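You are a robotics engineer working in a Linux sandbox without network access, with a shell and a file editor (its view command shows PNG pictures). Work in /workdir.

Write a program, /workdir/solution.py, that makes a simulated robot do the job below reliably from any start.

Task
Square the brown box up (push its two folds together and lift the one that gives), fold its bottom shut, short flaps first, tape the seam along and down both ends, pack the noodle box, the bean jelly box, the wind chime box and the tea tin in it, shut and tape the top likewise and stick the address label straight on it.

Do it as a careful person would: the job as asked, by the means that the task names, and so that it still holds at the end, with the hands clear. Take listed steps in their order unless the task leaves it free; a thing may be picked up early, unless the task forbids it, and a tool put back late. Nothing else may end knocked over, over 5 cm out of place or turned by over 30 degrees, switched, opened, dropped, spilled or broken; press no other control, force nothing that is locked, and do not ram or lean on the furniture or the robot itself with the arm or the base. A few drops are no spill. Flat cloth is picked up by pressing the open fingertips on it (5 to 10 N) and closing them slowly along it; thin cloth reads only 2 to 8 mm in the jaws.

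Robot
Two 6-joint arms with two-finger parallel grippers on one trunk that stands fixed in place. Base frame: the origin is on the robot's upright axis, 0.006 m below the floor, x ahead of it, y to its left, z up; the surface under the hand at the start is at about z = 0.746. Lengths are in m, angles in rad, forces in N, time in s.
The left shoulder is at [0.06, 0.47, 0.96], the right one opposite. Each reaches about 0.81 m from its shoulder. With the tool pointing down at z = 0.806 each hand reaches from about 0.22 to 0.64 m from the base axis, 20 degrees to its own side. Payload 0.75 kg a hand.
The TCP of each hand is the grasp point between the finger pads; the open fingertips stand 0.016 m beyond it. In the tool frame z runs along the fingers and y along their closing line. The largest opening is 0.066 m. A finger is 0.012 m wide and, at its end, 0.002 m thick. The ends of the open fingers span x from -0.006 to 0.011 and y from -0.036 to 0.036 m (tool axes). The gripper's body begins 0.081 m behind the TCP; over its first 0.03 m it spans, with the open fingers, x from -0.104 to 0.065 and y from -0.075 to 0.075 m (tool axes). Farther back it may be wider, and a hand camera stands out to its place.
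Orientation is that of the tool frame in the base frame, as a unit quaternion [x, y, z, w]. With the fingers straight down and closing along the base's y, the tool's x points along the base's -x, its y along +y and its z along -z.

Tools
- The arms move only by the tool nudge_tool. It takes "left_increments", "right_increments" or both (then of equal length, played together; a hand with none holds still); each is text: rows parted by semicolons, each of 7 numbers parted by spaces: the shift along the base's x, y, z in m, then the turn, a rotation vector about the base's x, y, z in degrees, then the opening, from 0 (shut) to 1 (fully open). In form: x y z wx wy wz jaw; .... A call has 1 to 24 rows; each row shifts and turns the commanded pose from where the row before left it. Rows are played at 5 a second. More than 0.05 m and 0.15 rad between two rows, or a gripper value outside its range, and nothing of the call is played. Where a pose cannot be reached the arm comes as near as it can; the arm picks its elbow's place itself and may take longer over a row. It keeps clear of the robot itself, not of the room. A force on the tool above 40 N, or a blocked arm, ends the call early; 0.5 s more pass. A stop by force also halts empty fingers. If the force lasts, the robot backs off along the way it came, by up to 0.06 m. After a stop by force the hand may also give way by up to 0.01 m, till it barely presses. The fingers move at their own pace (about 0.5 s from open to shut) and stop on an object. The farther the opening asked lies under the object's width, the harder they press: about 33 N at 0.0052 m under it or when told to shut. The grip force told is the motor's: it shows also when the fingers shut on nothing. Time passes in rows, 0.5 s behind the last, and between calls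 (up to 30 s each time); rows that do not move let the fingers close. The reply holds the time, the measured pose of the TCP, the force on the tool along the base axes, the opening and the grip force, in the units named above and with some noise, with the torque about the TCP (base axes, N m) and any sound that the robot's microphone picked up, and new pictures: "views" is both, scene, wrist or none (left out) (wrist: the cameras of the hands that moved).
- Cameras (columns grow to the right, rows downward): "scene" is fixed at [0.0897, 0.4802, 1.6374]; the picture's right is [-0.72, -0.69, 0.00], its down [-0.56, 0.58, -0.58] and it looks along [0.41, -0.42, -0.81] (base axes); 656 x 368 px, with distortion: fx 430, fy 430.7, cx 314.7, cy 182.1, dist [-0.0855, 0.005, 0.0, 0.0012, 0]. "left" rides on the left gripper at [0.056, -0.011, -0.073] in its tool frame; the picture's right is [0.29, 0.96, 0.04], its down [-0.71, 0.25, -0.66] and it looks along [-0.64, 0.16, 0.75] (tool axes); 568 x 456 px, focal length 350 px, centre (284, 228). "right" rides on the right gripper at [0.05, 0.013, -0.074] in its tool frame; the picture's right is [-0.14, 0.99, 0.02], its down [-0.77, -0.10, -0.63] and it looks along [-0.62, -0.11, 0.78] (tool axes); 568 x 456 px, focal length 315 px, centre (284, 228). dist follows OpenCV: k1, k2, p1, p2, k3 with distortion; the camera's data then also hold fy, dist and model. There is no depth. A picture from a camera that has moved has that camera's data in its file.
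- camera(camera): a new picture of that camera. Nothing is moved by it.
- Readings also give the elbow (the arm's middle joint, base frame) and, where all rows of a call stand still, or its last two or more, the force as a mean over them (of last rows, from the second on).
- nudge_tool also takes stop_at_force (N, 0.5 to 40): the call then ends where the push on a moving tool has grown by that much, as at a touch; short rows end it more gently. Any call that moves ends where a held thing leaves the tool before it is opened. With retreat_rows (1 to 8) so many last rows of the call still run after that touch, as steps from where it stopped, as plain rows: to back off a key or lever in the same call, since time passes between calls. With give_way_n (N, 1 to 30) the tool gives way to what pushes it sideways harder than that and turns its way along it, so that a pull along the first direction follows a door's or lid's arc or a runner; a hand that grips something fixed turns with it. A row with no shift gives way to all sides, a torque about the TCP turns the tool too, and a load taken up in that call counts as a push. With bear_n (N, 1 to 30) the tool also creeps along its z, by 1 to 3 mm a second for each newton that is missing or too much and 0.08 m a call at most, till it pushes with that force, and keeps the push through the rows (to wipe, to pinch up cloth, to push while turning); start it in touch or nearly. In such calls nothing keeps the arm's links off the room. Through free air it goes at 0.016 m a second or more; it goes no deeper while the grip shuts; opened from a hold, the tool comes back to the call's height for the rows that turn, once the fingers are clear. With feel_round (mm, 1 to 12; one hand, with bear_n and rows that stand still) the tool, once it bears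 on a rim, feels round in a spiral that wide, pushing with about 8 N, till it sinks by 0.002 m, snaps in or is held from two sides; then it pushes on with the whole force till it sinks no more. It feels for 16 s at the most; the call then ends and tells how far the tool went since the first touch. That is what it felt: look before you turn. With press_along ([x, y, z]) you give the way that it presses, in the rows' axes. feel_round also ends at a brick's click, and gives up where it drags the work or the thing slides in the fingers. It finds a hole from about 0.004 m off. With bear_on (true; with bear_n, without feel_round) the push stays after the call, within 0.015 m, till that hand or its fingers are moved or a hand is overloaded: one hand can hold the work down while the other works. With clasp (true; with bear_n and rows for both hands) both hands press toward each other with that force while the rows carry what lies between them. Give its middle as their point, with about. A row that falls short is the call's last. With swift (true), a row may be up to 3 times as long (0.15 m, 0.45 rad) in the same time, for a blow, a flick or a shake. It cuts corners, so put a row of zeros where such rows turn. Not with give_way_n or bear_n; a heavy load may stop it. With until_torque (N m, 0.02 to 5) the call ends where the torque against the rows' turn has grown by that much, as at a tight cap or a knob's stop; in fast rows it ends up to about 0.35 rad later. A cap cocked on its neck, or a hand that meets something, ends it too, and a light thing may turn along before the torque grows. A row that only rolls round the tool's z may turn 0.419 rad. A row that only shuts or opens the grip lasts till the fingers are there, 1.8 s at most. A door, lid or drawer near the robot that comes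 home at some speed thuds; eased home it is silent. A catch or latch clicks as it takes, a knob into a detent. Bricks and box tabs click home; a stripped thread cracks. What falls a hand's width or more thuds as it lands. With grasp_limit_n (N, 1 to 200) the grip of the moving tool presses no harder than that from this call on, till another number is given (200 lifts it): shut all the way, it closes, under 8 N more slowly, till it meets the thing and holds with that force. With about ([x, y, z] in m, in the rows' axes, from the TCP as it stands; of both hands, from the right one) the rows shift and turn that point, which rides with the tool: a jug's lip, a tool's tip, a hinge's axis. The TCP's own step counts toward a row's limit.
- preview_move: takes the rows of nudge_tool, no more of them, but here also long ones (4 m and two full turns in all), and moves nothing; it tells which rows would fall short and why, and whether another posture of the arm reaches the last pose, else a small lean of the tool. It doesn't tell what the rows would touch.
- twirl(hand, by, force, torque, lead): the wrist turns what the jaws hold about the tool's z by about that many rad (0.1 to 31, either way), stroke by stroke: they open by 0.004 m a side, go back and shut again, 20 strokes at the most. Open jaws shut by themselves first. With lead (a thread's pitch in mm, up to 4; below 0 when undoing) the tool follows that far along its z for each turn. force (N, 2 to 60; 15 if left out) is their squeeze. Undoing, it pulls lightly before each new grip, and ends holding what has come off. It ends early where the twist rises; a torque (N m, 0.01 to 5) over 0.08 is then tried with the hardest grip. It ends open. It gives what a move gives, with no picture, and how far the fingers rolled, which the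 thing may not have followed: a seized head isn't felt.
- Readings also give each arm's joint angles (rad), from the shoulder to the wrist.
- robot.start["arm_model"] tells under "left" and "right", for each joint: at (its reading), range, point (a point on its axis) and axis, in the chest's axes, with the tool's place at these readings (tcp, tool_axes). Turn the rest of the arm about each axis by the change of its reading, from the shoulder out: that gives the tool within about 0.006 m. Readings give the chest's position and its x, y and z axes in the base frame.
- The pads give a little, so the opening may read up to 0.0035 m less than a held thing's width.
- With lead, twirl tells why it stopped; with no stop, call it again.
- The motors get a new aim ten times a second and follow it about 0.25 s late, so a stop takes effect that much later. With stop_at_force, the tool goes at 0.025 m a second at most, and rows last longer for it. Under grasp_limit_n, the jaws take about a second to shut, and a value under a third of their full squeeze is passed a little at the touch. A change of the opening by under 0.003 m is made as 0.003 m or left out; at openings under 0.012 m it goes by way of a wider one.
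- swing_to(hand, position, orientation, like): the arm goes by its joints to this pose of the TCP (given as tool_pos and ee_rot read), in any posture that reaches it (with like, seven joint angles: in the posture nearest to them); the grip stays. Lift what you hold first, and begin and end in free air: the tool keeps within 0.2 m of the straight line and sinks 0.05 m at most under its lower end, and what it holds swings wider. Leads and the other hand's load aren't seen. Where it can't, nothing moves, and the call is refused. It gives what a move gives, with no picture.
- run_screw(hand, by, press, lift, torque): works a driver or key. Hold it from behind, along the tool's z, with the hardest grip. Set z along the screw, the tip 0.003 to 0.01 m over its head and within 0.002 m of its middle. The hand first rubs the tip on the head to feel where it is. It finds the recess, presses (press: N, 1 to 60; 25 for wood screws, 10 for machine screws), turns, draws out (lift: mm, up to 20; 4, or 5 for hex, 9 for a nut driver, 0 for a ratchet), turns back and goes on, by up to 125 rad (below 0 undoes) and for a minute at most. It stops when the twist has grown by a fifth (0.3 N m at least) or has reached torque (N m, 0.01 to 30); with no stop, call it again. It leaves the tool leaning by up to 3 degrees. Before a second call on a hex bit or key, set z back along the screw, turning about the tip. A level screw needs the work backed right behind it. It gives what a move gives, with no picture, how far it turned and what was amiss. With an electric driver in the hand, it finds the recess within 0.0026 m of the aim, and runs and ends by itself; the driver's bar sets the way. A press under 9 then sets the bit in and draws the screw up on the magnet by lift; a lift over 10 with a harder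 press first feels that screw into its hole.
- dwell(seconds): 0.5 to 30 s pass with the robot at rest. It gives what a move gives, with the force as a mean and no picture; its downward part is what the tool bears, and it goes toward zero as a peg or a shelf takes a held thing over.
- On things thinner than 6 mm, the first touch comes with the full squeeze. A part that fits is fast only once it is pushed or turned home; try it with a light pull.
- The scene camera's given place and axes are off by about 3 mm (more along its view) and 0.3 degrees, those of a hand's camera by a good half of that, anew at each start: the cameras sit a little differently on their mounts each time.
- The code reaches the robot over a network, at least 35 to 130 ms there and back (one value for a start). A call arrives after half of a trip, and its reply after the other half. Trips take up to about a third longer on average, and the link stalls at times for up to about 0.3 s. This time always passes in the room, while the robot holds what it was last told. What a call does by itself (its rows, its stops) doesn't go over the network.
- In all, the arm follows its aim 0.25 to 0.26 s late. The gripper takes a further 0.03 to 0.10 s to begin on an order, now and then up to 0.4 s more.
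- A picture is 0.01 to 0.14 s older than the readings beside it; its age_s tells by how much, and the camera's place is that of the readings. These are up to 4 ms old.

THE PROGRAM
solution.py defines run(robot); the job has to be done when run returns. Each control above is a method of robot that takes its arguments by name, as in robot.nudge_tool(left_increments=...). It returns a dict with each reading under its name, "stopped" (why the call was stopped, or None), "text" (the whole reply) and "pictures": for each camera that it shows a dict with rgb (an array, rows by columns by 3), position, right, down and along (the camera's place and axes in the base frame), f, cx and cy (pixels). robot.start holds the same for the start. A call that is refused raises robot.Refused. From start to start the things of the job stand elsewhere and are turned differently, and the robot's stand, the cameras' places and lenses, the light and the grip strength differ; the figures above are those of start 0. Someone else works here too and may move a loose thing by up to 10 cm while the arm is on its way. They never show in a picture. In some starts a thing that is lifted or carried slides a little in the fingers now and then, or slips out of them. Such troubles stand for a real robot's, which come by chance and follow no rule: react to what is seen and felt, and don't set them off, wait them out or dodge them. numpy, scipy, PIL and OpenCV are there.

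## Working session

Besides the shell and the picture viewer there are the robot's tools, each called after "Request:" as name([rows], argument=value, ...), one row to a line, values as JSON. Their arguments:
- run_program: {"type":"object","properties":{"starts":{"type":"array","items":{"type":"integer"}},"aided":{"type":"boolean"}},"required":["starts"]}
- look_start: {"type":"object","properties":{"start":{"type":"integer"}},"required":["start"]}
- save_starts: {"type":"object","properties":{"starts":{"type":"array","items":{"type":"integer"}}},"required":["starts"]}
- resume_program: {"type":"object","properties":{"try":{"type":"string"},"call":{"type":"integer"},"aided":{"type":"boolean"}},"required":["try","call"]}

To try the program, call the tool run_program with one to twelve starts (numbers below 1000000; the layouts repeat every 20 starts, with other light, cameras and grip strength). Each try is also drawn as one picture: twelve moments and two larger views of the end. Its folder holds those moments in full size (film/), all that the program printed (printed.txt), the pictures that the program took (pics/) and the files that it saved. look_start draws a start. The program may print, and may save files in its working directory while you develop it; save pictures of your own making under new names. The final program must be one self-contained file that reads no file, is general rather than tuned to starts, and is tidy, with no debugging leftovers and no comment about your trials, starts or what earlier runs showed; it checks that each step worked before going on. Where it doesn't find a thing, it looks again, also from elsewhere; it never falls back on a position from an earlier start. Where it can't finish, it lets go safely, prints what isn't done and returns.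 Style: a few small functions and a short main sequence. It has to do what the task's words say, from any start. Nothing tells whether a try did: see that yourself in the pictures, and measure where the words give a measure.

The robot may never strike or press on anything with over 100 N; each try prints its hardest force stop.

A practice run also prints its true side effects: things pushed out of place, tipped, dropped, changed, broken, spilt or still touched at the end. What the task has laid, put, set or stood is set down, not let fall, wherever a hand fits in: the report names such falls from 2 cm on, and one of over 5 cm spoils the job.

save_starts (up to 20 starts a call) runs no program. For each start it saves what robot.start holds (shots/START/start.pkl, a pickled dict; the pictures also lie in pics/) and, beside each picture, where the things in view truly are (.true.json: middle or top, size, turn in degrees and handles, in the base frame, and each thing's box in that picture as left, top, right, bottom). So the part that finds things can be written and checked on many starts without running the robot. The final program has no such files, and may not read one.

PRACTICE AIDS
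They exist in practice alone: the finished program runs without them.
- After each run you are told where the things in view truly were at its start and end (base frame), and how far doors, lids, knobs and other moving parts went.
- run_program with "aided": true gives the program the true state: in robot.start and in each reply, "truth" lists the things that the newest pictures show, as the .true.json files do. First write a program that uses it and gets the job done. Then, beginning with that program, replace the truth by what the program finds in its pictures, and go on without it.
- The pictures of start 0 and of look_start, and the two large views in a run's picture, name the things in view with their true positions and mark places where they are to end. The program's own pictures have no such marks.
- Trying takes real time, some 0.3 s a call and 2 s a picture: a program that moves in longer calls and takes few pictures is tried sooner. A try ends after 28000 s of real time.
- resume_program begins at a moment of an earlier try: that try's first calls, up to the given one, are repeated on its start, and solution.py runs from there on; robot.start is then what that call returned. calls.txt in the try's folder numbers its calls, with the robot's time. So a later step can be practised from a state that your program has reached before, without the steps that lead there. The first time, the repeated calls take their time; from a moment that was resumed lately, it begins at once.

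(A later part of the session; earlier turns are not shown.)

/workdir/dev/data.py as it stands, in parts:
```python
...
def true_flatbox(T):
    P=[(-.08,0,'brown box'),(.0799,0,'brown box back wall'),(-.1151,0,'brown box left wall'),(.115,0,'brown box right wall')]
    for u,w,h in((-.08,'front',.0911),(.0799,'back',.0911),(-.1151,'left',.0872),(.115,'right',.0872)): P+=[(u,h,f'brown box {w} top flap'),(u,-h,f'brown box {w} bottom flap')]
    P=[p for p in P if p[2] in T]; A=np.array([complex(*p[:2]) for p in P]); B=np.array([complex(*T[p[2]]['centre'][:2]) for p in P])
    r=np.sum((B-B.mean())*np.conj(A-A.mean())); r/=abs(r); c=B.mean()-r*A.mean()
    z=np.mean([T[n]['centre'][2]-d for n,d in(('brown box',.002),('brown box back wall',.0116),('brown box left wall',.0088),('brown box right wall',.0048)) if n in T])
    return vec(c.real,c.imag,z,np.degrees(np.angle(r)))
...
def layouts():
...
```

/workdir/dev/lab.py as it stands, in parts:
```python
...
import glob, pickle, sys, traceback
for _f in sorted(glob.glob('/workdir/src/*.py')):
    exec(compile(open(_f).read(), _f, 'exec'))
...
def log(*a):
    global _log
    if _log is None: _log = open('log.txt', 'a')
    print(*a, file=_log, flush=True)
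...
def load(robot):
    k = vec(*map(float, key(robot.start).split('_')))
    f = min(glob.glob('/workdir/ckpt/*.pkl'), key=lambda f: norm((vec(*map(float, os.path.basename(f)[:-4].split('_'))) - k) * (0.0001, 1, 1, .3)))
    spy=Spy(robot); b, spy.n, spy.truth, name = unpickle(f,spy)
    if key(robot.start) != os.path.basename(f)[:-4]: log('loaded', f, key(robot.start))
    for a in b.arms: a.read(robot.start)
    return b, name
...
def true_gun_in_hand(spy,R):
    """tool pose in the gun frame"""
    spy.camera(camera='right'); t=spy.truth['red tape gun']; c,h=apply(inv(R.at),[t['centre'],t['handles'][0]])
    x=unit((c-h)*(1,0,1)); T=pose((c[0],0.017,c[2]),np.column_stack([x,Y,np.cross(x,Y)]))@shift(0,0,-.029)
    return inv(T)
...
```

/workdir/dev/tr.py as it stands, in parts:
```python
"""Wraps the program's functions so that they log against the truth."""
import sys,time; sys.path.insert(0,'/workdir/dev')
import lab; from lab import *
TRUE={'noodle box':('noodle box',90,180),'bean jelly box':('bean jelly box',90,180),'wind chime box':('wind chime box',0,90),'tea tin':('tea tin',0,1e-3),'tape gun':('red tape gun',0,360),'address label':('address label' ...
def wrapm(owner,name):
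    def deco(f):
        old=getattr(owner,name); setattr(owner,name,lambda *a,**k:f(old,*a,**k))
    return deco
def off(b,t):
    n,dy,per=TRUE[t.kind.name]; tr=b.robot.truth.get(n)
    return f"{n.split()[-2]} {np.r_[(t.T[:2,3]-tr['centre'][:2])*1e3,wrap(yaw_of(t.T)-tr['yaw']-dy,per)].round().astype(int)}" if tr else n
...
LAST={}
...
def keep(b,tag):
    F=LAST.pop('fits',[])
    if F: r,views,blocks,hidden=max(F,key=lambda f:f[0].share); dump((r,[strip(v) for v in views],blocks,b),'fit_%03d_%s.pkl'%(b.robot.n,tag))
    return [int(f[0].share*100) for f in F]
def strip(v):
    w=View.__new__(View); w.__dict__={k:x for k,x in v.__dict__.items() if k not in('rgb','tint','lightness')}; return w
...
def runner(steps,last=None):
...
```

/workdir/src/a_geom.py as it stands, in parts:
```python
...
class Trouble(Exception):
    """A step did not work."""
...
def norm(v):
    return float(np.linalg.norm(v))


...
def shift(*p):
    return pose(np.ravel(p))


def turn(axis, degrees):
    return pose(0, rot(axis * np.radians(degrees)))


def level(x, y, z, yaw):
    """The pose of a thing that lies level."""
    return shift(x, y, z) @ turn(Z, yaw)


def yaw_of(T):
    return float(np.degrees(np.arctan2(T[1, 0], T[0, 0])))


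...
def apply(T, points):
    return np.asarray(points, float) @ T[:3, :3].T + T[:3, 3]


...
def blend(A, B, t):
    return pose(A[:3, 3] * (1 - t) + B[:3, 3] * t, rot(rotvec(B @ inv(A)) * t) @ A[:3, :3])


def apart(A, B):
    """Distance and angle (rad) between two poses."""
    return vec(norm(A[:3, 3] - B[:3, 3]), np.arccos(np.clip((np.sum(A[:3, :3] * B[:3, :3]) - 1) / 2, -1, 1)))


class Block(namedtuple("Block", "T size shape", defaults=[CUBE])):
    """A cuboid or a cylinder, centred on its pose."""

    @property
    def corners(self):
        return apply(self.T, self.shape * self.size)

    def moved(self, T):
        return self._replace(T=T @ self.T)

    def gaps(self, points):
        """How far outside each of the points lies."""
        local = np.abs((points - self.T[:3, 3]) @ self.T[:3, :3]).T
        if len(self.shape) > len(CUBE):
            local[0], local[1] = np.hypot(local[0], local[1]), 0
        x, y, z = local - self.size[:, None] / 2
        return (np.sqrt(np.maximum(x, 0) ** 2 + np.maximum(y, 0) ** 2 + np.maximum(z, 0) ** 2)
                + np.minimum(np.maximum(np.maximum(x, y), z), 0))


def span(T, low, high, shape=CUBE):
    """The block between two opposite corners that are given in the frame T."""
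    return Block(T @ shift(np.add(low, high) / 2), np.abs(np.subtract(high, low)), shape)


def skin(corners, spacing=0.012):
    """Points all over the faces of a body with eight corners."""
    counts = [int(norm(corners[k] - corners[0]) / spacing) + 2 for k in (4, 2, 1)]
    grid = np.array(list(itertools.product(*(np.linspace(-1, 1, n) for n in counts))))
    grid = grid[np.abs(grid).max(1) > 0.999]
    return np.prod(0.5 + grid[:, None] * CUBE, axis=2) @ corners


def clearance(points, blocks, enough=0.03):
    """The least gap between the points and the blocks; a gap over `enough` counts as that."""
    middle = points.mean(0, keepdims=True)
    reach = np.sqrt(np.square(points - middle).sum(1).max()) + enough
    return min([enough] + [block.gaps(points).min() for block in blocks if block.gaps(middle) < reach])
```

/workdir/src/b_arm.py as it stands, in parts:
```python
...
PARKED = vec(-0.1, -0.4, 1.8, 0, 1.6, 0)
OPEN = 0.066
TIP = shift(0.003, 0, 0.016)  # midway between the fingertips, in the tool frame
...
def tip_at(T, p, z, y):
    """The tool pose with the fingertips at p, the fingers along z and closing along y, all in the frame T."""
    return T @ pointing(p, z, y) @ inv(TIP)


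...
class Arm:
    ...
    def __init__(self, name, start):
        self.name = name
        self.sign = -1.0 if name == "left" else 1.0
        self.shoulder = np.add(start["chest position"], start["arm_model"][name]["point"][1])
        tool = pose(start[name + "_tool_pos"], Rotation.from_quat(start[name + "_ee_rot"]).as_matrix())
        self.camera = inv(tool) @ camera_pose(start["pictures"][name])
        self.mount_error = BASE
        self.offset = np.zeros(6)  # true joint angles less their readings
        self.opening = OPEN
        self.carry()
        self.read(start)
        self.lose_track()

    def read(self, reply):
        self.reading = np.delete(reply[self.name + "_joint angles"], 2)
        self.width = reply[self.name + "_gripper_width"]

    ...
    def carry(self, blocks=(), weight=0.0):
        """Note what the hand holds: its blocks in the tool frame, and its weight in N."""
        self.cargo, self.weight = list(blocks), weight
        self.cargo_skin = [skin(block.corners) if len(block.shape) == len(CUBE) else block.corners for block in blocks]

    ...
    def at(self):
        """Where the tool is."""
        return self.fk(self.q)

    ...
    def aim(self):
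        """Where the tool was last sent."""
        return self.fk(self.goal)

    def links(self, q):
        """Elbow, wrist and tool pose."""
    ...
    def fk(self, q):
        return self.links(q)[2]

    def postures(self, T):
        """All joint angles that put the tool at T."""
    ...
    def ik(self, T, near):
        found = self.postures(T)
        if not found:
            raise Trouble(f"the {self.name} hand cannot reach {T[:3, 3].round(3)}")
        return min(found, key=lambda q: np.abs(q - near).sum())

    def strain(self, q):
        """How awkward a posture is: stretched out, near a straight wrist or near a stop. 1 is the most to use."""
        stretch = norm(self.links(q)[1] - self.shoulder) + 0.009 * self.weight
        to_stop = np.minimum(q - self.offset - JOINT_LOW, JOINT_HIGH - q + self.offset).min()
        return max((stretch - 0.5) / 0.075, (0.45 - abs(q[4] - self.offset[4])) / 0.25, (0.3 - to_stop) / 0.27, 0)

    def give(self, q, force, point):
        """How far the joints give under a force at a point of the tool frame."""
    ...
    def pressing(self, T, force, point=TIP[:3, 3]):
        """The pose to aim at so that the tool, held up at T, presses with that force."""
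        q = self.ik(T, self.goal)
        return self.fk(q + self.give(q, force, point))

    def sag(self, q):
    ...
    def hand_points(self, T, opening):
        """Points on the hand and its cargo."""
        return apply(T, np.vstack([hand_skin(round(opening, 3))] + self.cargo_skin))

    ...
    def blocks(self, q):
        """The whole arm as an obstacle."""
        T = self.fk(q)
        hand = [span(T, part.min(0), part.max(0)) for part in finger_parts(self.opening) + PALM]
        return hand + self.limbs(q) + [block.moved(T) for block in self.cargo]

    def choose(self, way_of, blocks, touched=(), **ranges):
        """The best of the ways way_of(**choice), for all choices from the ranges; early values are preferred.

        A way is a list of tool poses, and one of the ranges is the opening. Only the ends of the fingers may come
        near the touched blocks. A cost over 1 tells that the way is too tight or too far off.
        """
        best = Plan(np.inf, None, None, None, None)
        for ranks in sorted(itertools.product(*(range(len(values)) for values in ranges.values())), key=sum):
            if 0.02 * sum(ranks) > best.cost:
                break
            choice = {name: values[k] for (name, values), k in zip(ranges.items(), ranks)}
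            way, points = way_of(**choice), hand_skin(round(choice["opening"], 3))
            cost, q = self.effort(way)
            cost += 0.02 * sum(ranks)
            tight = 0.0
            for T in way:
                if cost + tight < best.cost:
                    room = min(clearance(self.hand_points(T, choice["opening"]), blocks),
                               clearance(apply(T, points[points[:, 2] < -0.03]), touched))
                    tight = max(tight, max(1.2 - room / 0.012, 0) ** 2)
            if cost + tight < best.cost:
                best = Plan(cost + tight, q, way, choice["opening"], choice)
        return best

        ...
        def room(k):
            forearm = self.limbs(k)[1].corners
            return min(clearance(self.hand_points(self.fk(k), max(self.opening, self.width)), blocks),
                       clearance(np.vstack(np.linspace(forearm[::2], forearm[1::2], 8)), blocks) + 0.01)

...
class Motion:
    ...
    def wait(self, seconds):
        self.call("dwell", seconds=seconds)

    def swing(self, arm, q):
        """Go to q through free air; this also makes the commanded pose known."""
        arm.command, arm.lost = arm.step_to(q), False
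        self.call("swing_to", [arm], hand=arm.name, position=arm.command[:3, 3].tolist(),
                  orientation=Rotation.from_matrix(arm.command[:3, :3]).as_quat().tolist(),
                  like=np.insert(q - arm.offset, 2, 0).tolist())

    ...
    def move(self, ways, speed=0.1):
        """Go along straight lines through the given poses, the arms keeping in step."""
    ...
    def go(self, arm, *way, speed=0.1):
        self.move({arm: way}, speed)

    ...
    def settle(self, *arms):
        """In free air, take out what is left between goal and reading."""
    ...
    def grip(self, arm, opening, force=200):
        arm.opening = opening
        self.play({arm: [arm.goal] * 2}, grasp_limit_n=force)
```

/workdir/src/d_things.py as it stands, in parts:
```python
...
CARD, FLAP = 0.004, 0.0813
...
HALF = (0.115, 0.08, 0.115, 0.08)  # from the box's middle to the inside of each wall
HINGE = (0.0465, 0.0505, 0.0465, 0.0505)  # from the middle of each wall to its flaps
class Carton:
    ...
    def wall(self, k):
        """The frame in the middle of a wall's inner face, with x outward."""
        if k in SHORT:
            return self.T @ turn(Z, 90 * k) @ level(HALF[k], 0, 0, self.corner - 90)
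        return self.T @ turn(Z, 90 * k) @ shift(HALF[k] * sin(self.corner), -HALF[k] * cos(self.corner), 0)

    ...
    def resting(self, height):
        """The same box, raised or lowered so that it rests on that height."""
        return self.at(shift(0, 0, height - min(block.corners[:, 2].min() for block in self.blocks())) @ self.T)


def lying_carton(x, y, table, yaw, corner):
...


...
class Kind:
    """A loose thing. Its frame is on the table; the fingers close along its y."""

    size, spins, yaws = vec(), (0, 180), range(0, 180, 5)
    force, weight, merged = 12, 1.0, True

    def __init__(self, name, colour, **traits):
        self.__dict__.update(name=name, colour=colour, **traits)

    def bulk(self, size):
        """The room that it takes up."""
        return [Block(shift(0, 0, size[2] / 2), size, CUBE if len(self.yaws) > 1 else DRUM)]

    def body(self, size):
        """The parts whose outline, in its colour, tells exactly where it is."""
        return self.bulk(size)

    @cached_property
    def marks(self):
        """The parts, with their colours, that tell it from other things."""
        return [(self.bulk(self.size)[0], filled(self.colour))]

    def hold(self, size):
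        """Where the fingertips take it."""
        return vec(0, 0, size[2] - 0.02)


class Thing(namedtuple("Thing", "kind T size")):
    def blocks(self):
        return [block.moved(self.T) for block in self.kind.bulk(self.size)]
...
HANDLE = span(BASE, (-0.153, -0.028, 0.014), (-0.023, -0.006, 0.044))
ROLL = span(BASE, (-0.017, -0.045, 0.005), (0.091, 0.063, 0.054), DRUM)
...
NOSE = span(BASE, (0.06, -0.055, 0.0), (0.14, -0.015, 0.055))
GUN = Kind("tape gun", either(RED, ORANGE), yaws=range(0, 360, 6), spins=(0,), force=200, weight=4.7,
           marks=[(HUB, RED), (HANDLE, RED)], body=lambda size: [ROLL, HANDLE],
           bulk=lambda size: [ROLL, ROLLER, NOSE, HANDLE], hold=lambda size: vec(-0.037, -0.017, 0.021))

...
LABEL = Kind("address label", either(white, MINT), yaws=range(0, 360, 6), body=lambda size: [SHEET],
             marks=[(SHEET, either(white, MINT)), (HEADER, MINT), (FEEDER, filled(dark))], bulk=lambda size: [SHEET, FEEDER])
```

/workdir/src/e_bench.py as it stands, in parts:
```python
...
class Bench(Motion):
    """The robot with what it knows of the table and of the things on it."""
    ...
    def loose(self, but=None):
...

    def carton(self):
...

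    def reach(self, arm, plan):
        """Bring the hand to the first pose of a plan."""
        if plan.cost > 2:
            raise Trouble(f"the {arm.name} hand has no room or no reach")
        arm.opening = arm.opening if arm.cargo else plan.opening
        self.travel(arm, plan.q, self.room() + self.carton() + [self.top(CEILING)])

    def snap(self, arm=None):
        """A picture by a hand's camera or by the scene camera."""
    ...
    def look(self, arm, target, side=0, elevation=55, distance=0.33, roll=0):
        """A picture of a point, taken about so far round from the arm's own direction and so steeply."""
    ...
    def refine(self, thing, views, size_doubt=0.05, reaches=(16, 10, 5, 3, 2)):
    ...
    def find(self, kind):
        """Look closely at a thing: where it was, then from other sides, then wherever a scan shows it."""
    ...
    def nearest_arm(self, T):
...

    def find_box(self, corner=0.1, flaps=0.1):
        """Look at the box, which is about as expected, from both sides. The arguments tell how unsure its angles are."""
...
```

```bash
cd /workdir && cat > src/f_hands.py <<'E'
# ---------------------------------------------------------------- taking and putting things

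ABOVE = CEILING + 0.03


class Missed(Trouble):
    """A thing was not where the hand went for it, or did not stay in the fingers."""


def raised(T, height):
    return shift(0, 0, height) @ T


def hold_on(thing, spin):
    """The level frame at the place where the fingertips take a thing."""
    return thing.T @ shift(thing.kind.hold(thing.size)) @ turn(Z, spin)


def grasp(hold, pitch):
    return tip_at(hold, (0, 0, 0), (sin(pitch), 0, -cos(pitch)), Y)


def take(bench, arm, kind, plan):
    """Check from close by that a thing is still there, and shut the fingers on it."""
    thing, spin, pitch = bench.things[kind], plan.choice["spin"], plan.choice["pitch"]
    bench.reach(arm, plan)
    bench.go(arm, raised(grasp(hold_on(thing, spin), pitch), 0.045))
    bench.settle(arm)
    seen, share = bench.refine(thing, [bench.snap(arm)], 0.001, (30, 16, 8, 4, 3))
    if share < 0.4 or max(apart(seen.T, thing.T) / (0.012, 0.12)) > 1:
        raise Missed(f"the {kind.name} has moved")
    T = grasp(hold_on(seen, spin), pitch)
    bench.go(arm, raised(T, 0.032), speed=0.05)
    bench.settle(arm)
    bench.go(arm, T, speed=0.04)
    bench.grip(arm, 0, kind.force)
    arm.carry([block.moved(inv(T)) for block in seen.blocks()], kind.weight)
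    if abs(arm.width + 0.001 - np.ptp(arm.cargo[-1].corners[:, 1])) > 0.006:
        raise Missed(f"the fingers did not shut well on the {kind.name}")
    bench.things[kind] = seen
    return T


def put(bench, arm, kind, taken_at, T, opening):
    """Set down what was taken with the tool at taken_at, with the tool at T, and let go."""
    bench.go(arm, raised(T, 0.012), speed=0.06)
    bench.go(arm, raised(T, -0.002), speed=0.025)
    bench.grip(arm, opening)
    arm.carry()
    bench.things[kind] = bench.things[kind]._replace(T=T @ inv(taken_at) @ bench.things[kind].T)


def let_go(bench, arm):
    """Open the hand and lift it clear."""
    arm.carry()
    if arm.lost:
        bench.swing(arm, arm.q)
    bench.grip(arm, min(arm.width + 0.012, OPEN))
    height = max(block.corners[:, 2].max() for block in bench.carton() + [bench.top(CEILING)]) + 0.045
    bench.go(arm, raised(arm.aim, max(height - arm.aim[2, 3], 0)))


def again(bench, attempt, *arguments):
    """Make an attempt at handling a thing, and make it anew where the thing was missed."""
    for last in (False, False, False, True):
        try:
            return attempt(bench, *arguments)
        except Missed:
            if last:
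                raise
            let_go(bench, min(bench.arms, key=lambda arm: (not arm.cargo, arm.at[2, 3])))


def free_steps(bench, thing, points):
    """The shortest steps over the table that take a thing clear of the points and bring it near nothing else."""
    own = np.vstack([skin(block.corners, 0.02) if block.shape is CUBE else block.corners for block in thing.blocks()])
    others = bench.loose(thing.kind) + bench.carton() + [span(bench.table, (-1, -1, -1), (-0.012, 1, 1))]
    tightest = min(clearance(own, others), 0.006) - 0.002
    rated = []
    for bearing, length in itertools.product(range(0, 360, 15), np.arange(0.015, 0.12, 0.01)):
        step = vec(cos(bearing), sin(bearing), 0) * length
        if (clearance(np.vstack([points, bench.clutter]) - step, thing.blocks()) > 0.008
                and all(clearance(own + part * step, others) > tightest for part in (0.25, 0.5, 0.75, 1))):
            rated.append((length - 6 * clearance(own + step, others), step))
    return [step for _, step in sorted(rated, key=lambda rating: rating[0])[:4]]


def set_aside(bench, kind, points):
    """Move a thing out of the way of a hand that is to pass through the points."""
    def way_of(opening, spin, pitch, step):
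        T = grasp(hold_on(thing, spin), pitch)
        return [raised(T, ABOVE), T, shift(step) @ T, raised(shift(step) @ T, ABOVE)]

    thing = bench.find(kind)
    arm = bench.nearest_arm(thing.T)
    plan = arm.choose(way_of, bench.room() + bench.loose(kind), bench.carton() + thing.blocks(), opening=kind.openings(thing.size),
                      spin=kind.spins, pitch=kind.pitches, step=free_steps(bench, thing, points))
    taken_at = take(bench, arm, kind, plan)
    bench.go(arm, raised(taken_at, 0.014), speed=0.03)
    put(bench, arm, kind, taken_at, plan.way[2], plan.opening)
    bench.go(arm, plan.way[3])


def perform(bench, hands, approach, work, leave=(), hold=0, speed=0.07, **ranges):
    """Let the hands go through stages in step; hands[arm](arm, *stage, **choice) is the pose of each at a stage.

    The approach is through free air. The last stage of the work is held for some seconds. For each hand the best
    choice is made from the ranges, and things that are in the way even so are first set aside.
    """
    def best(arm, blocks):
        return arm.choose(lambda opening, **choice: [hands[arm](arm, *stage, **choice) for stage in (*approach, *work, *leave)],
                          bench.room() + blocks, [bench.top()], **ranges)

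    for arm in hands:
        if best(arm, bench.loose()).cost > 1:
            plan = best(arm, bench.things[LABEL].blocks())
            points = np.vstack([arm.hand_points(T, plan.opening) for T in plan.way or [arm.aim]])
            for kind, thing in bench.things.items():
                if kind is not LABEL and clearance(points, thing.blocks()) < 0.005:
                    again(bench, set_aside, kind, points[points[:, 2] < bench.table[2, 3] + CEILING])
    plans = {arm: best(arm, bench.loose()) for arm in hands}
    for arm, plan in plans.items():
        bench.reach(arm, plan)
    first, last = len(approach), len(approach) + len(work)
    bench.move({arm: plan.way[:first] for arm, plan in plans.items()})
    bench.settle(*hands)
    bench.move({arm: plan.way[first:last] for arm, plan in plans.items()}, speed)
    if hold:
        bench.wait(hold)
    if leave:
        bench.move({arm: plan.way[last:] for arm, plan in plans.items()}, speed)


E
cat > src/g_box.py <<'E'
# ---------------------------------------------------------------- squaring, turning and folding the box

END, SIDE, TOP = HALF[0] + CARD, HALF[1] + CARD, HINGE[1] + CARD  # the outside of the shut box, from its middle
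ACROSS = -90  # the yaw at which each hand has one end of the box before it
ASLANT = -37  # the yaw at which the right hand can go all along the seam


def square_up(bench):
    """Push the folds together, well past square since the card springs back, and let the box down on its side."""
    def diagonal(corner):
        return np.sqrt(long ** 2 + short ** 2 + 2 * long * short * cos(corner))

    def on_fold(arm, corner, lowered, out, up, along, lean):
        tilt = np.degrees(np.arcsin(short * sin(corner) / diagonal(corner)))
        foot = (long * cos(tilt) - diagonal(corner) / 2) * (1 - lowered) + (HALF[0] + drift) * lowered
        tilt *= 1 - lowered
        fold = short * vec(cos(corner - tilt), 0, sin(corner - tilt)) if arm.sign > 0 else long * vec(-cos(tilt), 0, sin(tilt))
        out += np.interp(corner, (10, 50), (-0.01, -0.001))
        lean = np.interp(corner + 90 * lowered, (20, 110), (lean, 72)) - 27 * lowered * (arm.sign < 0)
        point = fold + (foot + arm.sign * out, along, 0.004 + up)
        return tip_at(ground, point, (-arm.sign * sin(lean), 0, -cos(lean)), -arm.sign * Y) @ shift(0.005, 0, 0)

    long, short, drift = 2 * HALF[0], 2 * HALF[1], 0.04
    ground = level(*bench.box.T[:2, 3], bench.table[2, 3], yaw_of(bench.box.T))
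    perform(bench, dict.fromkeys(bench.arms, on_fold), [(1.5, 0, 0.018, ABOVE), (1.5, 0, 0.018, 0.028)],
            [(1.5, 0, 0.018, 0), (1.5, 0, 0.009, 0), (1.5, 0, 0, 0)] + [(a, 0, 0, 0.001) for a in (3, 5, 7, *range(10, 136, 5))],
            [(135 - 47 * t, t, 0, 0.001) for t in np.linspace(0.1, 1, 10)] + [(88, 1, 0.015, 0.01), (88, 1, 0.03, ABOVE)],
            hold=10, speed=0.05, opening=[0.05], along=(0, -0.017, 0.017), lean=[20])
    bench.box = lying_carton(*apply(ground, (drift, 0, 0)), yaw_of(ground), 90)
    if abs(bench.find_box(corner=10).corner - 90) > 12:
        raise Trouble("the box is not square")


def work_spot(bench):
    """The place nearest to the robot where the box can be turned round on the table."""
    def drawback(spot):
        return norm(spot - wanted) + 4 * (0.165 - clearance(vec(*spot, bench.table[2, 3] + 0.02)[None], bench.loose(), 0.165))

    wanted = vec(max(0.42, bench.table[0, 3] + 0.135), -0.025)
    return min((wanted + (x, y) for x in np.arange(0, 0.04, 0.01) for y in np.arange(-0.06, 0.06, 0.01)), key=drawback)


def roll_box(bench):
    """Lift the box by its ends, give it a quarter turn that brings its near side up, and set it down on the work spot."""
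    def on_end(arm, rolled, lifted, gap, up, lean, slant):
        T = blend(start, finish, rolled)
        T[2, 3] += lifted * (bench.table[2, 3] + 0.178 - T[2, 3])
        back, outward = vec(0, -sin(slant), cos(slant)), arm.sign * X
        tool = raised(tip_at(T, (END + 0.002 + gap) * outward + (0, -0.012, 0.012), -cos(lean) * outward - sin(lean) * back,
                             np.cross(outward, back)), up)
        return tool if gap else arm.pressing(tool, -8 * T[:3, :3] @ outward)

    start = level(*bench.box.T[:3, 3], yaw_of(bench.box.T))
    box = bench.box.at(level(*work_spot(bench), 1, ACROSS) @ turn(X, -90) @ inv(start) @ bench.box.T).resting(bench.table[2, 3])
    finish = box.T @ inv(bench.box.T) @ start
    perform(bench, dict.fromkeys(bench.arms, on_end), [(0, 0, 0.03, 0.06), (0, 0, 0.02, 0)],
            [(0, 0, 0, 0)] * 2 + [(t, 1, 0, 0) for t in np.linspace(0, 1, 7)] + [(1, 0, 0, 0)] * 2,
            [(1, 0, 0.012, 0), (1, 0, 0.025, 0.08)], opening=[0.06], lean=(28, 38, 46), slant=(45, 58, 32))
    bench.box = box
    bench.find_box(corner=3, flaps=3)


def turn_box(bench, yaw):
    """Slide the box round on the table, between the fingertips."""
    def on_end(arm, turned, gap, up, pitch, lag, aside):
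        T = blend(bench.box.T, finish, turned)
        point = T @ shift(arm.sign * (END + 0.003 + gap), 0, 0.01 + up) @ turn(Z, lag * (ACROSS - yaw_of(T)) - aside * arm.sign)
        tool = tip_at(point, (0, 0, 0), (-arm.sign * cos(pitch), 0, -sin(pitch)), -arm.sign * Y)
        return tool if gap else arm.pressing(tool, -7 * arm.sign * T[:3, 0])

    finish = level(*work_spot(bench), bench.box.T[2, 3], yaw)
    perform(bench, dict.fromkeys(bench.arms, on_end), [(0, 0.035, 0.06), (0, 0.02, 0)],
            [(t, 0, 0) for t in (0, *np.linspace(0, 1, 9), 1)], [(1, 0.015, 0), (1, 0.03, 0.06)],
            speed=0.05, opening=[0], pitch=(32, 42, 22), lag=(0.6, 0.3, 0.9), aside=(0, 12))
    bench.box = bench.box.at(finish)
    bench.find_box(corner=2, flaps=5)


def flap_point(k, angle, face, depth, off):
    """Where the fingertips are when they push flap k in to that angle, in the frame of its wall.

    They lie so deep behind the flap's edge: along the flap, or along their own face where that leans farther in.
    """
    lean = max(angle, face)
    return (vec(0, 0, HINGE[k]) + FLAP * vec(-sin(angle), 0, cos(angle)) - depth * vec(-sin(lean), 0, cos(lean))
            + (CARD + off) * vec(cos(lean), 0, sin(lean)))


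def from_behind(box, k):
    """The poses of a hand that stands behind flap k and pushes it in with both fingers."""
    def pose_of(arm, angle, off):
        lean = np.interp(angle, (30, 130, 160), (50, 25, 18))
        point = flap_point(k, angle, 20 - lean, np.interp(angle, (90, 150), (0.024, 0.036)), off + 0.002)
        return tip_at(box.wall(k), point, (-sin(lean), 0, -cos(lean)), -Y)
    return pose_of


def from_beside(box, k):
    """The poses of a hand that leans along flap k and pushes it in with the back of one finger."""
    def pose_of(arm, angle, off):
        roll = np.interp(angle, (20, 80), (25, 0))
        point = box.wall(k) @ shift(flap_point(k, angle, 25 - roll, 0.022, off + 0.001)) @ turn(Y, roll)
        return tip_at(point, (OPEN / 2 + 0.002, 0, 0), (0, -sin(35), -cos(35)), X)
    return pose_of


def sweep(first, last, off=0.0):
    return [(angle, off) for angle in np.linspace(first, last, int(abs(last - first) / 12) + 2)]


def fold_bottom(bench):
    """Bend the short flaps so far in that they stay level, turn the box for taping, and fold the long flaps over them."""
    for overbend in (150, 155, 160):
        hands = {bench.left: from_behind(bench.box, 2), bench.right: from_behind(bench.box, 0)}
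        perform(bench, hands, [(-5, 0.03), (-5, 0.015)], sweep(-5, overbend), sweep(overbend, 60) + [(50, 0.04)], hold=9, opening=[OPEN])
        bench.box.upper[[0, 2]] = 92
        if bench.find_box(corner=3, flaps=8).upper[[0, 2]].min() > 75:
            break
    turn_box(bench, ASLANT)
    hands = {bench.left: from_beside(bench.box, 1), bench.right: from_behind(bench.box, 3)}
    perform(bench, hands, [(-5, 0.03), (-5, 0.015)], sweep(-5, 92), hold=5, opening=[OPEN])
    bench.box.upper[:] = 90


E
python3 - <<'E'
def edit(p,*pairs):
    s=open(p).read()
    for a,b in zip(pairs[::2],pairs[1::2]):
        assert s.count(a)==1,(s.count(a),a)
        s=s.replace(a,b)
    open(p,'w').write(s)
import inspect
open('/workdir/dev/ed.py','w').write('''def edit(p,*pairs):
    import glob; p=p if '/' in p else glob.glob('/workdir/src/'+p+'*.py')[0]
    s=open(p).read()
    for a,b in zip(pairs[::2],pairs[1::2]):
        if isinstance(a,tuple): i=s.index(a[0]); j=s.index(a[1],i) if a[1] else len(s); s=s[:i]+b+s[j:]; continue
        assert s.count(a)==1,(s.count(a),a)
        s=s.replace(a,b)
    open(p,'w').write(s)
''')
edit('/workdir/src/d_things.py','''    size, spins, yaws = vec(), (0, 180), range(0, 180, 5)
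''','''    size, yaws = vec(), range(0, 180, 5)
    spins, pitches = (0, 180), (0, 10, -10, 20, -20, 30, -30, 45, 60)  # how the hand may be turned and leant on it
''','''        return vec(0, 0, size[2] - 0.02)
''','''        return vec(0, 0, size[2] - 0.02)

    def openings(self, size):
        return [min(size[1] + play, OPEN) for play in (0.015, 0.009)]
''','''spins=(0,), force=200, weight=4.7,
''','''spins=(0,), pitches=(0,), force=200, weight=4.7,
''',"body=lambda size: [ROLL, HANDLE],\n","body=lambda size: [ROLL, HANDLE], openings=lambda size: [0.04],\n")
edit('/workdir/src/b_arm.py','''        q = self.ik(T, self.goal)
        return self.fk(q + self.give(q, force, point))
''','''        return next((self.fk(q + self.give(q, force, point)) for q in self.postures(T)), T)
''')
edit('/workdir/src/f_hands.py',"if block.shape is CUBE","if len(block.shape) == len(CUBE)")
E
cat >> dev/tr.py <<'E'
@wrapm(Bench,'reach')
def _(old,b,arm,plan):
    if plan.cost>.45 or VERBOSE and plan.way and len(plan.way)>1: log(f'  plan {arm.name} {plan.cost:.2f}',short(plan.choice))
    return old(b,arm,plan)
VERBOSE=True
@wrapm(Bench,'refine')
def _(old,b,thing,views,*a):
    if a: LAST.pop('fits',0)
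    t,s=old(b,thing,views,*a)
    if a: log('  close',off(b,t),keep(b,'close'),'change',((t.T-thing.T)[:2,3]*1e3).round(1))
    return t,s
@wrapm(lab,'set_aside')
def _(old,b,kind,points):
    T=b.things[kind].T; log('  set aside',kind.name); old(b,kind,points); log('  by',(b.things[kind].T-T)[:2,3])
E
cat > dev/dry.py <<'E'
"""Kinematics-only run with true places: python3 dev/dry.py first last [layouts]"""
import sys,os,time; sys.path.insert(0,'/workdir/dev'); sys.path.insert(0,'/workdir')
os.makedirs('/workdir/tmp/dry',exist_ok=True); os.chdir('/workdir/tmp/dry')
import lab; from data import *
import solution, tr
tr.log=lambda *a: OUT.append(' '.join(map(str,a)).strip()); tr.VERBOSE='-v' in sys.argv; args=[a for a in sys.argv[1:] if a!='-v']
class Fake:
    class Refused(Exception): pass
    def __init__(s,start): s.start=start; s.state=dict(start); s.t=0; s.n=0; s.truth={}
    def out(s,dt):
        s.t+=dt; s.n+=1
        for a in s.b.arms:
            s.state[a.name+'_joint angles']=np.insert(a.wanted,2,0); s.state[a.name+'_gripper_width']=a.opening
            if a.opening==0:
                for t in s.b.things.values():
                    if norm(apply(t.T,t.kind.hold(t.size) if t.kind is not LABEL else (0,0,9))-apply(a.aim,TIP[:3,3]))<.01: s.state[a.name+'_gripper_width']=np.ptp(t.blocks()[-1].moved(inv(a.aim)).corners[:,1])
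                if a.cargo: s.state[a.name+'_gripper_width']=a.width
        return dict(s.state,text='',stopped=None)
    def swing_to(s,**k): return s.out(2)
    def nudge_tool(s,**k): return s.out(.6+max(v.count(';')+1 for v in k.values() if isinstance(v,str))/5)
    def dwell(s,seconds): return s.out(seconds)
Bench.snap=lambda b,arm=None: None
Bench.locate=lambda b,kind,views,near=None:(b.things[kind],1)
Bench.refine=lambda b,t,*a:(t,1)
def fb(b,**k):
    for a in b.arms:
        if not a.cargo: b.look(a,b.box.T[:3,3],0,45,.38)
    return b.box
Bench.find_box=fb
if os.path.exists('/workdir/dev/dry_more.py'): exec(open('/workdir/dev/dry_more.py').read())
names=list(solution.steps)
for s,T in layouts():
    if args[1:] and str(s) not in args[1:]: continue
    OUT=[]; f=Fake(pickle.load(open(f'/workdir/shots/{s}/start.pkl','rb'))); b=f.b=Bench(f); p=true_flatbox(T); t0=time.time()
    b.box=lying_carton(*p,2); b.table=shift(np.clip(p[0]-.16,.235,.325),0,p[2])
    T.setdefault('red tape gun',dict(centre=[p[0]+.04,-.44],yaw=10,size=[0,0,0]))
    for n,(k,dy) in TRUE.items(): b.things[k]=Thing(k,level(*T[n]['centre'][:2],p[2],T[n]['yaw']+dy),vec(*T[n]['size'])[[1,0,2] if dy else [0,1,2]] if len(k.size) else vec())
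    b.homes=dict(b.things)
    for a in b.arms: b.swing(a,PARKED)
    try:
        for name in names[1:names.index(args[0])+1]:
            k=len(OUT); solution.steps[name](b)
            if len(OUT)>k: OUT.insert(k,f'[{name}]')
    except Trouble as e: OUT.append(f'FAIL [{name}] {e} @'+'>'.join(x.name for x in traceback.extract_tb(e.__traceback__) if '/src/' in x.filename))
    print(s,'t=%.0f cpu=%.0f'%(f.t,time.time()-t0),' | '.join(OUT),flush=True)
E
cat > solution.py <<'E'
import sys; sys.path.insert(0,'/workdir/dev')
from tr import *
steps=dict(survey=Bench.survey,square=square_up,stand=roll_box,fold=fold_bottom)
run=runner(steps)
E
python3 dev/dry.py fold 9 7 -v
```

```text
7 t=151 cpu=3 [square] | plan left 0.09 open=0.05 alon=0.017 lean=20 | plan right 0.06 open=0.05 alon=-0.017 lean=20 | [stand] | plan left 0.04 open=0.06 lean=28 slan=45 | plan right 0.13 open=0.06 lean=28 slan=32 | [fold] | plan left 0.03 open=0.066 | plan right 0.03 open=0.066 | plan left 0.08 open=0 pitc=32 lag=0.9 asid=0 | plan right 0.10 open=0 pitc=32 lag=0.9 asid=12 | plan left 0.03 open=0.066 | plan right 1.08 open=0.066Traceback (most recent call last):
  File "/workdir/dev/dry.py", line 42, in <module>
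    k=len(OUT); solution.steps[name](b)
                ~~~~~~~~~~~~~~~~~~~~^^^
  File "/workdir/src/g_box.py", line 25, in square_up
    perform(bench, dict.fromkeys(bench.arms, on_fold), [(1.5, 0, 0.018, ABOVE), (1.5, 0, 0.018, 0.028)],
    ~~~~~~~^^^^^^^^^^^^^^^^^^^^^^^^^^^^^^^^^^^^^^^^^^^^^^^^^^^^^^^^^^^^^^^^^^^^^^^^^^^^^^^^^^^^^^^^^^^^^
            [(1.5, 0, 0.018, 0), (1.5, 0, 0.009, 0), (1.5, 0, 0, 0)] + [(a, 0, 0, 0.001) for a in (3, 5, 7, *range(10, 136, 5))],
            ^^^^^^^^^^^^^^^^^^^^^^^^^^^^^^^^^^^^^^^^^^^^^^^^^^^^^^^^^^^^^^^^^^^^^^^^^^^^^^^^^^^^^^^^^^^^^^^^^^^^^^^^^^^^^^^^^^^^^
            [(135 - 47 * t, t, 0, 0.001) for t in np.linspace(0.1, 1, 10)] + [(88, 1, 0.015, 0.01), (88, 1, 0.03, ABOVE)],
            ^^^^^^^^^^^^^^^^^^^^^^^^^^^^^^^^^^^^^^^^^^^^^^^^^^^^^^^^^^^^^^^^^^^^^^^^^^^^^^^^^^^^^^^^^^^^^^^^^^^^^^^^^^^^^^
            hold=10, speed=0.05, opening=[0.05], along=(0, -0.017, 0.017), lean=[20])
            ^^^^^^^^^^^^^^^^^^^^^^^^^^^^^^^^^^^^^^^^^^^^^^^^^^^^^^^^^^^^^^^^^^^^^^^^^
  File "/workdir/src/f_hands.py", line 120, in perform
    again(bench, set_aside, kind, points[points[:, 2] < bench.table[2, 3] + CEILING])
    ~~~~~^^^^^^^^^^^^^^^^^^^^^^^^^^^^^^^^^^^^^^^^^^^^^^^^^^^^^^^^^^^^^^^^^^^^^^^^^^^^
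  File "/workdir/src/f_hands.py", line 67, in again
    return attempt(bench, *arguments)
  File "/workdir/dev/tr.py", line 7, in <lambda>
    old=getattr(owner,name); setattr(owner,name,lambda *a,**k:f(old,*a,**k))
                                                              ~^^^^^^^^^^^^
  File "/workdir/dev/tr.py", line 72, in _
    T=b.things[kind].T; log('  set aside',kind.name); old(b,kind,points); log('  by',(b.things[kind].T-T)[:2,3])
                                                      ~~~^^^^^^^^^^^^^^^
  File "/workdir/src/f_hands.py", line 98, in set_aside
    taken_at = take(bench, arm, kind, plan)
  File "/workdir/src/f_hands.py", line 25, in take
    thing, spin, pitch = bench.things[kind], plan.choice["spin"], plan.choice["pitch"]
                                             ~~~~~~~~~~~^^^^^^^^
TypeError: 'NoneType' object is not subscriptable
```

```bash
cd /workdir && python3 - <<'E'
import sys; sys.path.insert(0,'dev'); from ed import edit
edit('f','''    thing, spin, pitch = bench.things[kind], plan.choice["spin"], plan.choice["pitch"]
    bench.reach(arm, plan)
''','''    bench.reach(arm, plan)
    thing, spin, pitch = bench.things[kind], plan.choice["spin"], plan.choice["pitch"]
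''')
edit('/workdir/dev/tr.py',"short(plan.choice))\n","short(plan.choice),why(b,arm,plan))\n","VERBOSE=True\n",'''VERBOSE=True
def why(b,arm,plan):
    if not plan.way or plan.cost<.3: return ''
    Q=list(itertools.accumulate(plan.way[1:], lambda near, T: arm.ik(T, near), initial=plan.q)); k=int(np.argmax([arm.strain(q) for q in Q]))
    G=[clearance(arm.hand_points(T,plan.opening),b.room()+b.loose()) for T in plan.way]
    return f"(strain {arm.strain(Q[k]):.2f}@{k}/{len(Q)} d={norm(arm.links(Q[k])[1]-arm.shoulder):.3f} q={Q[k].round(1)}; gap {min(G)*1e3:.0f}@{np.argmin(G)})"
''')
E
cat > dev/dry_more.py <<'E'
@tr.wrapm(lab,'free_steps')
def _(old,b,t,p):
    r=old(b,t,p); OUT.append(f'{t.kind.name} {np.round(r,3).tolist()}'); return r
E
python3 dev/dry.py fold 9 7
```

```text
7 t=151 cpu=3 [fold] | plan right 1.08 open=0.066 (strain 1.15@0/12 d=0.324 q=[ 0.9 -0.1  2.2  0.3  0.2 -0.4]; gap 30@0)
9 t=9 cpu=0 set aside noodle box | noodle box [] | plan left inf | FAIL [square] the left hand has no room or no reach @square_up>perform>again>set_aside>take>reach
```

```bash
cd /workdir && cat > dev/dry_more.py <<'E'
@tr.wrapm(lab,'free_steps')
def _(old,b,t,p):
    print(t.T,t.size,p.min(0),p.max(0)); own=skin(t.blocks()[0].corners,.02)
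    for d in (0,.01,.02,.03,.04): print(d,clearance(p-Y*d,t.blocks()),clearance(own+Y*d,b.loose(t.kind)),clearance(own+Y*d,b.carton()))
    r=old(b,t,p); OUT.append(f'{t.kind.name} {np.round(r,3).tolist()}'); return r
E
python3 dev/dry.py fold 9
```

```text
[[ 0.999  0.035  0.     0.432]
 [-0.035  0.999  0.     0.241]
 [ 0.     0.     1.     0.743]
 [ 0.     0.     0.     1.   ]] [0.176 0.052 0.033] [0.391 0.059 0.741] [0.566 0.295 0.828]
0 -0.006400842533578595 0.02814982628508089 0.012186701531789985
0.01 -0.0034448755818373596 0.01838566106405733 0.02171118543359244
0.02 0.0033380564034461574 0.009146165625252854 0.03
0.03 0.010074107340642666 0.000710994115569713 0.03
0.04 0.017065542417333615 -0.009165889290381667 0.03
9 t=9 cpu=0 set aside noodle box | noodle box [] | plan left inf | FAIL [square] the left hand has no room or no reach @square_up>perform>again>set_aside>take>reach
```

```bash
cd /workdir && rm dev/dry_more.py && python3 - <<'E'
import sys; sys.path.insert(0,'dev'); from ed import edit
edit('f',("def free_steps","def perform"),'''def transfer(bench, kind, moves_for):
    """Take a thing and set it down elsewhere. moves_for(thing) lists functions from its hold to where that may go."""
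    def way_of(opening, spin, pitch, move):
        there = grasp(move(hold_on(thing, spin)), pitch)
        here = grasp(hold_on(thing, spin), pitch)
        return [raised(here, ABOVE), here] + [raised(there, up) for up in (bench.headroom(there), 0.04, 0)]

    thing = bench.find(kind)
    arm = bench.nearest_arm(thing.T)
    plan = arm.choose(way_of, bench.room() + bench.loose(kind), bench.carton() + thing.blocks(),
                      opening=kind.openings(thing.size), spin=kind.spins, pitch=kind.pitches, move=moves_for(thing))
    taken_at = take(bench, arm, kind, plan)
    bench.go(arm, raised(taken_at, 0.03), speed=0.03)
    bench.go(arm, plan.way[0])
    bench.reach(arm, plan._replace(q=arm.ik(plan.way[2], arm.goal)))
    bench.go(arm, plan.way[3])
    bench.settle(arm)
    put(bench, arm, kind, taken_at, plan.way[4], min(plan.opening, arm.width + 0.01))
    bench.go(arm, plan.way[2])


def set_aside(bench, kind, points):
    """Move a thing to the nearest free place that is out of the way of a hand that is to pass through the points."""
    def moves_for(thing):
        own = np.vstack([block.skin for block in thing.blocks()])
        others = bench.loose(kind) + bench.carton() + bench.room() + [span(bench.table, (-1, -1, -1), (-0.01, 1, 1))]
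        avoided = np.vstack([points[points[:, 2] < own[:, 2].max() + 0.01], bench.clutter])
        steps = [vec(cos(bearing), sin(bearing), 0) * length for bearing in range(0, 360, 15) for length in np.arange(0.02, 0.25, 0.015)]
        steps.sort(key=lambda step: norm(step) - 20 * min(clearance(avoided - step, thing.blocks()) + 0.01,
                                                          clearance(own + step, others), 0.022))
        return [shift(step).dot for step in steps[:3]]

    again(bench, transfer, kind, moves_for)


''',"again(bench, set_aside, kind, points[points[:, 2] < bench.table[2, 3] + CEILING])","set_aside(bench, kind, points)",
('''    height = max(block.corners''','''def again'''),'''    bench.go(arm, raised(arm.aim, bench.headroom(arm.aim)))


''')
edit('e','''    def reach(''','''    def headroom(self, T):
        """How far a hand at T has to rise to be above all that is around it, with what it holds."""
        near = [block for block in self.carton() if block.gaps(T[None, :3, 3]) < 0.15]
        return max(max(block.corners[:, 2].max() for block in near + [self.top(CEILING)]) + 0.085 - T[2, 3], 0.04)

    def reach(''')
edit('a','''    def moved(self''','''    @property
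    def skin(self):
        return skin(self.corners) if len(self.shape) == len(CUBE) else self.corners

    def moved(self''')
edit('b',"[skin(block.corners) if len(block.shape) == len(CUBE) else block.corners for block in blocks]","[block.skin for block in blocks]")
edit('g',"lean=[20])","lean=(20, 11, 2))","(1.5, 0, 0.018, ABOVE), (1.5, 0, 0.018, 0.028)","(1.5, 0, 0.016, ABOVE), (1.5, 0, 0.016, 0.028)","[(1.5, 0, 0.018, 0), (1.5, 0, 0.009, 0)","[(1.5, 0, 0.016, 0), (1.5, 0, 0.008, 0)",
'''    def pose_of(arm, angle, off):
        lean = np.interp(angle, (30, 130, 160), (50, 25, 18))''','''    def pose_of(arm, angle, off):
        lean = np.interp(angle, (30, 130, 160), (38, 25, 18))''')
E
python3 dev/dry.py fold
```

```text
0 t=148 cpu=3 
1 t=170 cpu=3 [square] | set aside bean jelly box | by [-0.035  0.035] | [stand] | plan right 0.74 open=0.06 lean=38 slan=32 (strain 0.97@1/15 d=0.399 q=[ 0.2  0.5  1.9  1.6  0.8 -3. ]; gap 14@1)Traceback (most recent call last):
  File "/workdir/dev/dry.py", line 42, in <module>
    k=len(OUT); solution.steps[name](b)
                ~~~~~~~~~~~~~~~~~~~~^^^
  File "/workdir/src/g_box.py", line 25, in square_up
    perform(bench, dict.fromkeys(bench.arms, on_fold), [(1.5, 0, 0.016, ABOVE), (1.5, 0, 0.016, 0.028)],
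    ~~~~~~~^^^^^^^^^^^^^^^^^^^^^^^^^^^^^^^^^^^^^^^^^^^^^^^^^^^^^^^^^^^^^^^^^^^^^^^^^^^^^^^^^^^^^^^^^^^^^
            [(1.5, 0, 0.016, 0), (1.5, 0, 0.008, 0), (1.5, 0, 0, 0)] + [(a, 0, 0, 0.001) for a in (3, 5, 7, *range(10, 136, 5))],
            ^^^^^^^^^^^^^^^^^^^^^^^^^^^^^^^^^^^^^^^^^^^^^^^^^^^^^^^^^^^^^^^^^^^^^^^^^^^^^^^^^^^^^^^^^^^^^^^^^^^^^^^^^^^^^^^^^^^^^
            [(135 - 47 * t, t, 0, 0.001) for t in np.linspace(0.1, 1, 10)] + [(88, 1, 0.015, 0.01), (88, 1, 0.03, ABOVE)],
            ^^^^^^^^^^^^^^^^^^^^^^^^^^^^^^^^^^^^^^^^^^^^^^^^^^^^^^^^^^^^^^^^^^^^^^^^^^^^^^^^^^^^^^^^^^^^^^^^^^^^^^^^^^^^^^
            hold=10, speed=0.05, opening=[0.05], along=(0, -0.017, 0.017), lean=(20, 11, 2))
            ^^^^^^^^^^^^^^^^^^^^^^^^^^^^^^^^^^^^^^^^^^^^^^^^^^^^^^^^^^^^^^^^^^^^^^^^^^^^^^^^
  File "/workdir/src/f_hands.py", line 121, in perform
    points = np.vstack([arm.hand_points(T, plan.opening) for T in plan.way or [arm.aim]])
                        ~~~~~~~~~~~~~~~^^^^^^^^^^^^^^^^^
  File "/workdir/src/b_arm.py", line 161, in hand_points
    return apply(T, np.vstack([hand_skin(round(opening, 3))] + self.cargo_skin))
                                         ~~~~~^^^^^^^^^^^^
TypeError: type NoneType doesn't define __round__ method
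```

```bash
cd /workdir && python3 - <<'E'
import sys,pickle; sys.path.insert(0,'dev'); from ed import edit
print(pickle.load(open('shots/0/start.pkl','rb'))['arm_model']['left']['range'])
edit('g',"out, up, along, lean):","out, up, along, lean, back):",
"        return tip_at(ground, point, (-arm.sign * sin(lean), 0, -cos(lean)), -arm.sign * Y) @ shift(0.005, 0, 0)",
"        return tip_at(ground @ shift(point) @ turn(X, back), (0, 0, 0), (-arm.sign * sin(lean), 0, -cos(lean)), -arm.sign * Y) @ shift(0.005, 0, 0)",
"opening=[0.05], along=(0, -0.017, 0.017), lean=(20, 11, 2))","opening=[0], along=(0, -0.015, 0.015, -0.03, 0.03), lean=(20, 11, 2), back=(0, 15, 30, 45))")
edit('b',"best = Plan(np.inf, None, None, None, None)","best = Plan(np.inf, None, [self.aim], self.opening, None)")
edit('f',"plan.way or [arm.aim]","plan.way")
edit('/workdir/dev/tr.py',"if not plan.way or","if plan.q is None or not plan.way or")
E
python3 dev/dry.py fold
```

```text
[[-3.05433, 3.05433], [-1.81514, 1.22173], [0.0, 0.0], [0.03491, 3.10669], [-3.05433, 3.05433], [-1.8326, 2.19911], [-3.05433, 3.05433]]
0 t=148 cpu=4 
1 t=146 cpu=5 [square] | plan left 0.60 open=0 alon=0.03 lean=20 back=0 (strain 0.41@43/46 d=0.531 q=[ 0.5  1.   1.2  1.   0.7 -1.7]; gap 7@44) | [stand] | plan right 0.74 open=0.06 lean=38 slan=32 (strain 0.97@1/15 d=0.399 q=[ 0.2  0.5  1.9  1.6  0.8 -3. ]; gap 14@1)
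2 t=176 cpu=5 [square] | set aside noodle box | by [0.01  0.017] | plan left 0.69 open=0 alon=-0.03 lean=2 back=15 (strain 0.48@43/46 d=0.531 q=[ 0.7  1.   1.2  1.1  0.8 -2.2]; gap 8@2) | [stand] | plan right 0.54 open=0.06 lean=38 slan=32 (strain 0.83@14/15 d=0.522 q=[ 0.3  0.7  1.3 -2.  -1.7  2.2]; gap 12@1)
3 t=173 cpu=6 [square] | set aside noodle box | by [0.    0.245]
4 t=172 cpu=4 [square] | set aside noodle box | by [-0.018  0.03 ]
5 t=146 cpu=6 [square] | plan left 0.66 open=0 alon=0 lean=2 back=0 (strain 0.93@43/46 d=0.444 q=[ 0.9  0.8  1.7  2.   0.2 -2.2]; gap 13@2)
6 t=146 cpu=5 [square] | plan left 0.76 open=0 alon=0.03 lean=20 back=0 (strain 0.96@43/46 d=0.456 q=[ 0.9  0.8  1.6  1.9  0.2 -2.1]; gap 21@2)
7 t=149 cpu=3 
8 t=148 cpu=3 
9 t=148 cpu=5 [square] | plan left 0.62 open=0 alon=0.015 lean=2 back=0 (strain 0.62@0/46 d=0.547 q=[ 0.5  0.7  1.1  0.   1.3 -1.3]; gap 8@2)
10 t=147 cpu=3 
11 t=150 cpu=5 [square] | plan left 0.86 open=0 alon=0.03 lean=2 back=0 (strain 0.40@0/46 d=0.530 q=[ 0.6  0.7  1.2  0.   1.3 -1.1]; gap 5@44) | [stand] | plan right 0.56 open=0.06 lean=38 slan=32 (strain 0.74@14/15 d=0.508 q=[ 0.3  0.7  1.3 -2.  -1.7  2.2]; gap 9@1)
12 t=147 cpu=3 
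13 t=150 cpu=4 [stand] | plan right 0.54 open=0.06 lean=38 slan=32 (strain 0.85@14/15 d=0.522 q=[ 0.3  0.7  1.3 -2.  -1.7  2.2]; gap 15@1)
14 t=151 cpu=4 [stand] | plan right 0.83 open=0.06 lean=38 slan=32 (strain 1.00@14/15 d=0.547 q=[ 0.2  0.8  1.1 -2.  -1.8  2.3]; gap 13@1)
15 t=146 cpu=4 
16 t=150 cpu=6 [stand] | plan right 0.77 open=0.06 lean=38 slan=32 (strain 0.92@14/15 d=0.534 q=[ 0.2  0.8  1.2 -2.  -1.7  2.2]; gap 10@1)
17 t=148 cpu=4 
18 t=174 cpu=5 [square] | set aside noodle box | by [0.048 0.013]
19 t=148 cpu=3 
```

```bash
cd /workdir && python3 - <<'E'
import sys,pickle; sys.path.insert(0,'dev'); from ed import edit
edit('g',("def roll_box","def turn_box"),'''def roll_box(bench, angle):
    """Lift the box by its ends, give it a quarter turn (far side up, or below 0 near side up) and set it on the work spot."""
    def on_end(arm, rolled, lifted, gap, up, first_lean, last_lean, slant):
        T = blend(start, finish, rolled)
        T[2, 3] += lifted * (bench.table[2, 3] + 0.178 - T[2, 3])
        lean, outward = np.interp(rolled, (0, 1), (first_lean, last_lean)), arm.sign * X
        upward, back = (vec(0, sin(angle / 2 + more), cos(angle / 2 + more)) for more in (0, slant))
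        point = (END + 0.002 + gap) * outward + 0.017 * upward
        tool = raised(tip_at(T, point, -cos(lean) * outward - sin(lean) * back, np.cross(outward, back)), up)
        return tool if gap else arm.pressing(tool, -8 * T[:3, :3] @ outward)

    start = level(*bench.box.T[:3, 3], yaw_of(bench.box.T))
    box = bench.box.at(level(*work_spot(bench), 1, ACROSS) @ turn(X, angle) @ inv(start) @ bench.box.T).resting(bench.table[2, 3])
    finish = box.T @ inv(bench.box.T) @ start
    perform(bench, dict.fromkeys(bench.arms, on_end), [(0, 0, 0.03, 0.06), (0, 0, 0.02, 0)],
            [(0, 0, 0, 0)] * 2 + [(t, 1, 0, 0) for t in np.linspace(0, 1, 7)] + [(1, 0, 0, 0)] * 2,
            [(1, 0, 0.012, 0), (1, 0, 0.025, 0.08)], opening=[0.06], first_lean=(30, 40, 20), last_lean=(30, 20, 40), slant=(10, 20, 0))
    bench.box = box
    bench.find_box(corner=3, flaps=3)


''',"(88, 1, 0.015, 0.01)","(88, 1, 0.01, 0.015)")
E
sed -i 's/stand=roll_box/stand=lambda b:roll_box(b,-90)/' solution.py; python3 dev/dry.py fold 1 2 14 16 | cut -c1-400
```

```text
1 t=146 cpu=5 [square] | plan left 0.49 open=0 alon=0.03 lean=11 back=0 (strain 0.42@0/46 d=0.532 q=[ 0.5  0.7  1.2  0.2  1.2 -1.1]; gap 8@42)
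2 t=171 cpu=5 [square] | set aside noodle box | by [0.01  0.017] | plan left 0.69 open=0 alon=-0.03 lean=2 back=15 (strain 0.48@43/46 d=0.531 q=[ 0.7  1.   1.2  1.1  0.8 -2.2]; gap 8@2)
14 t=145 cpu=4 
16 t=147 cpu=6 
```

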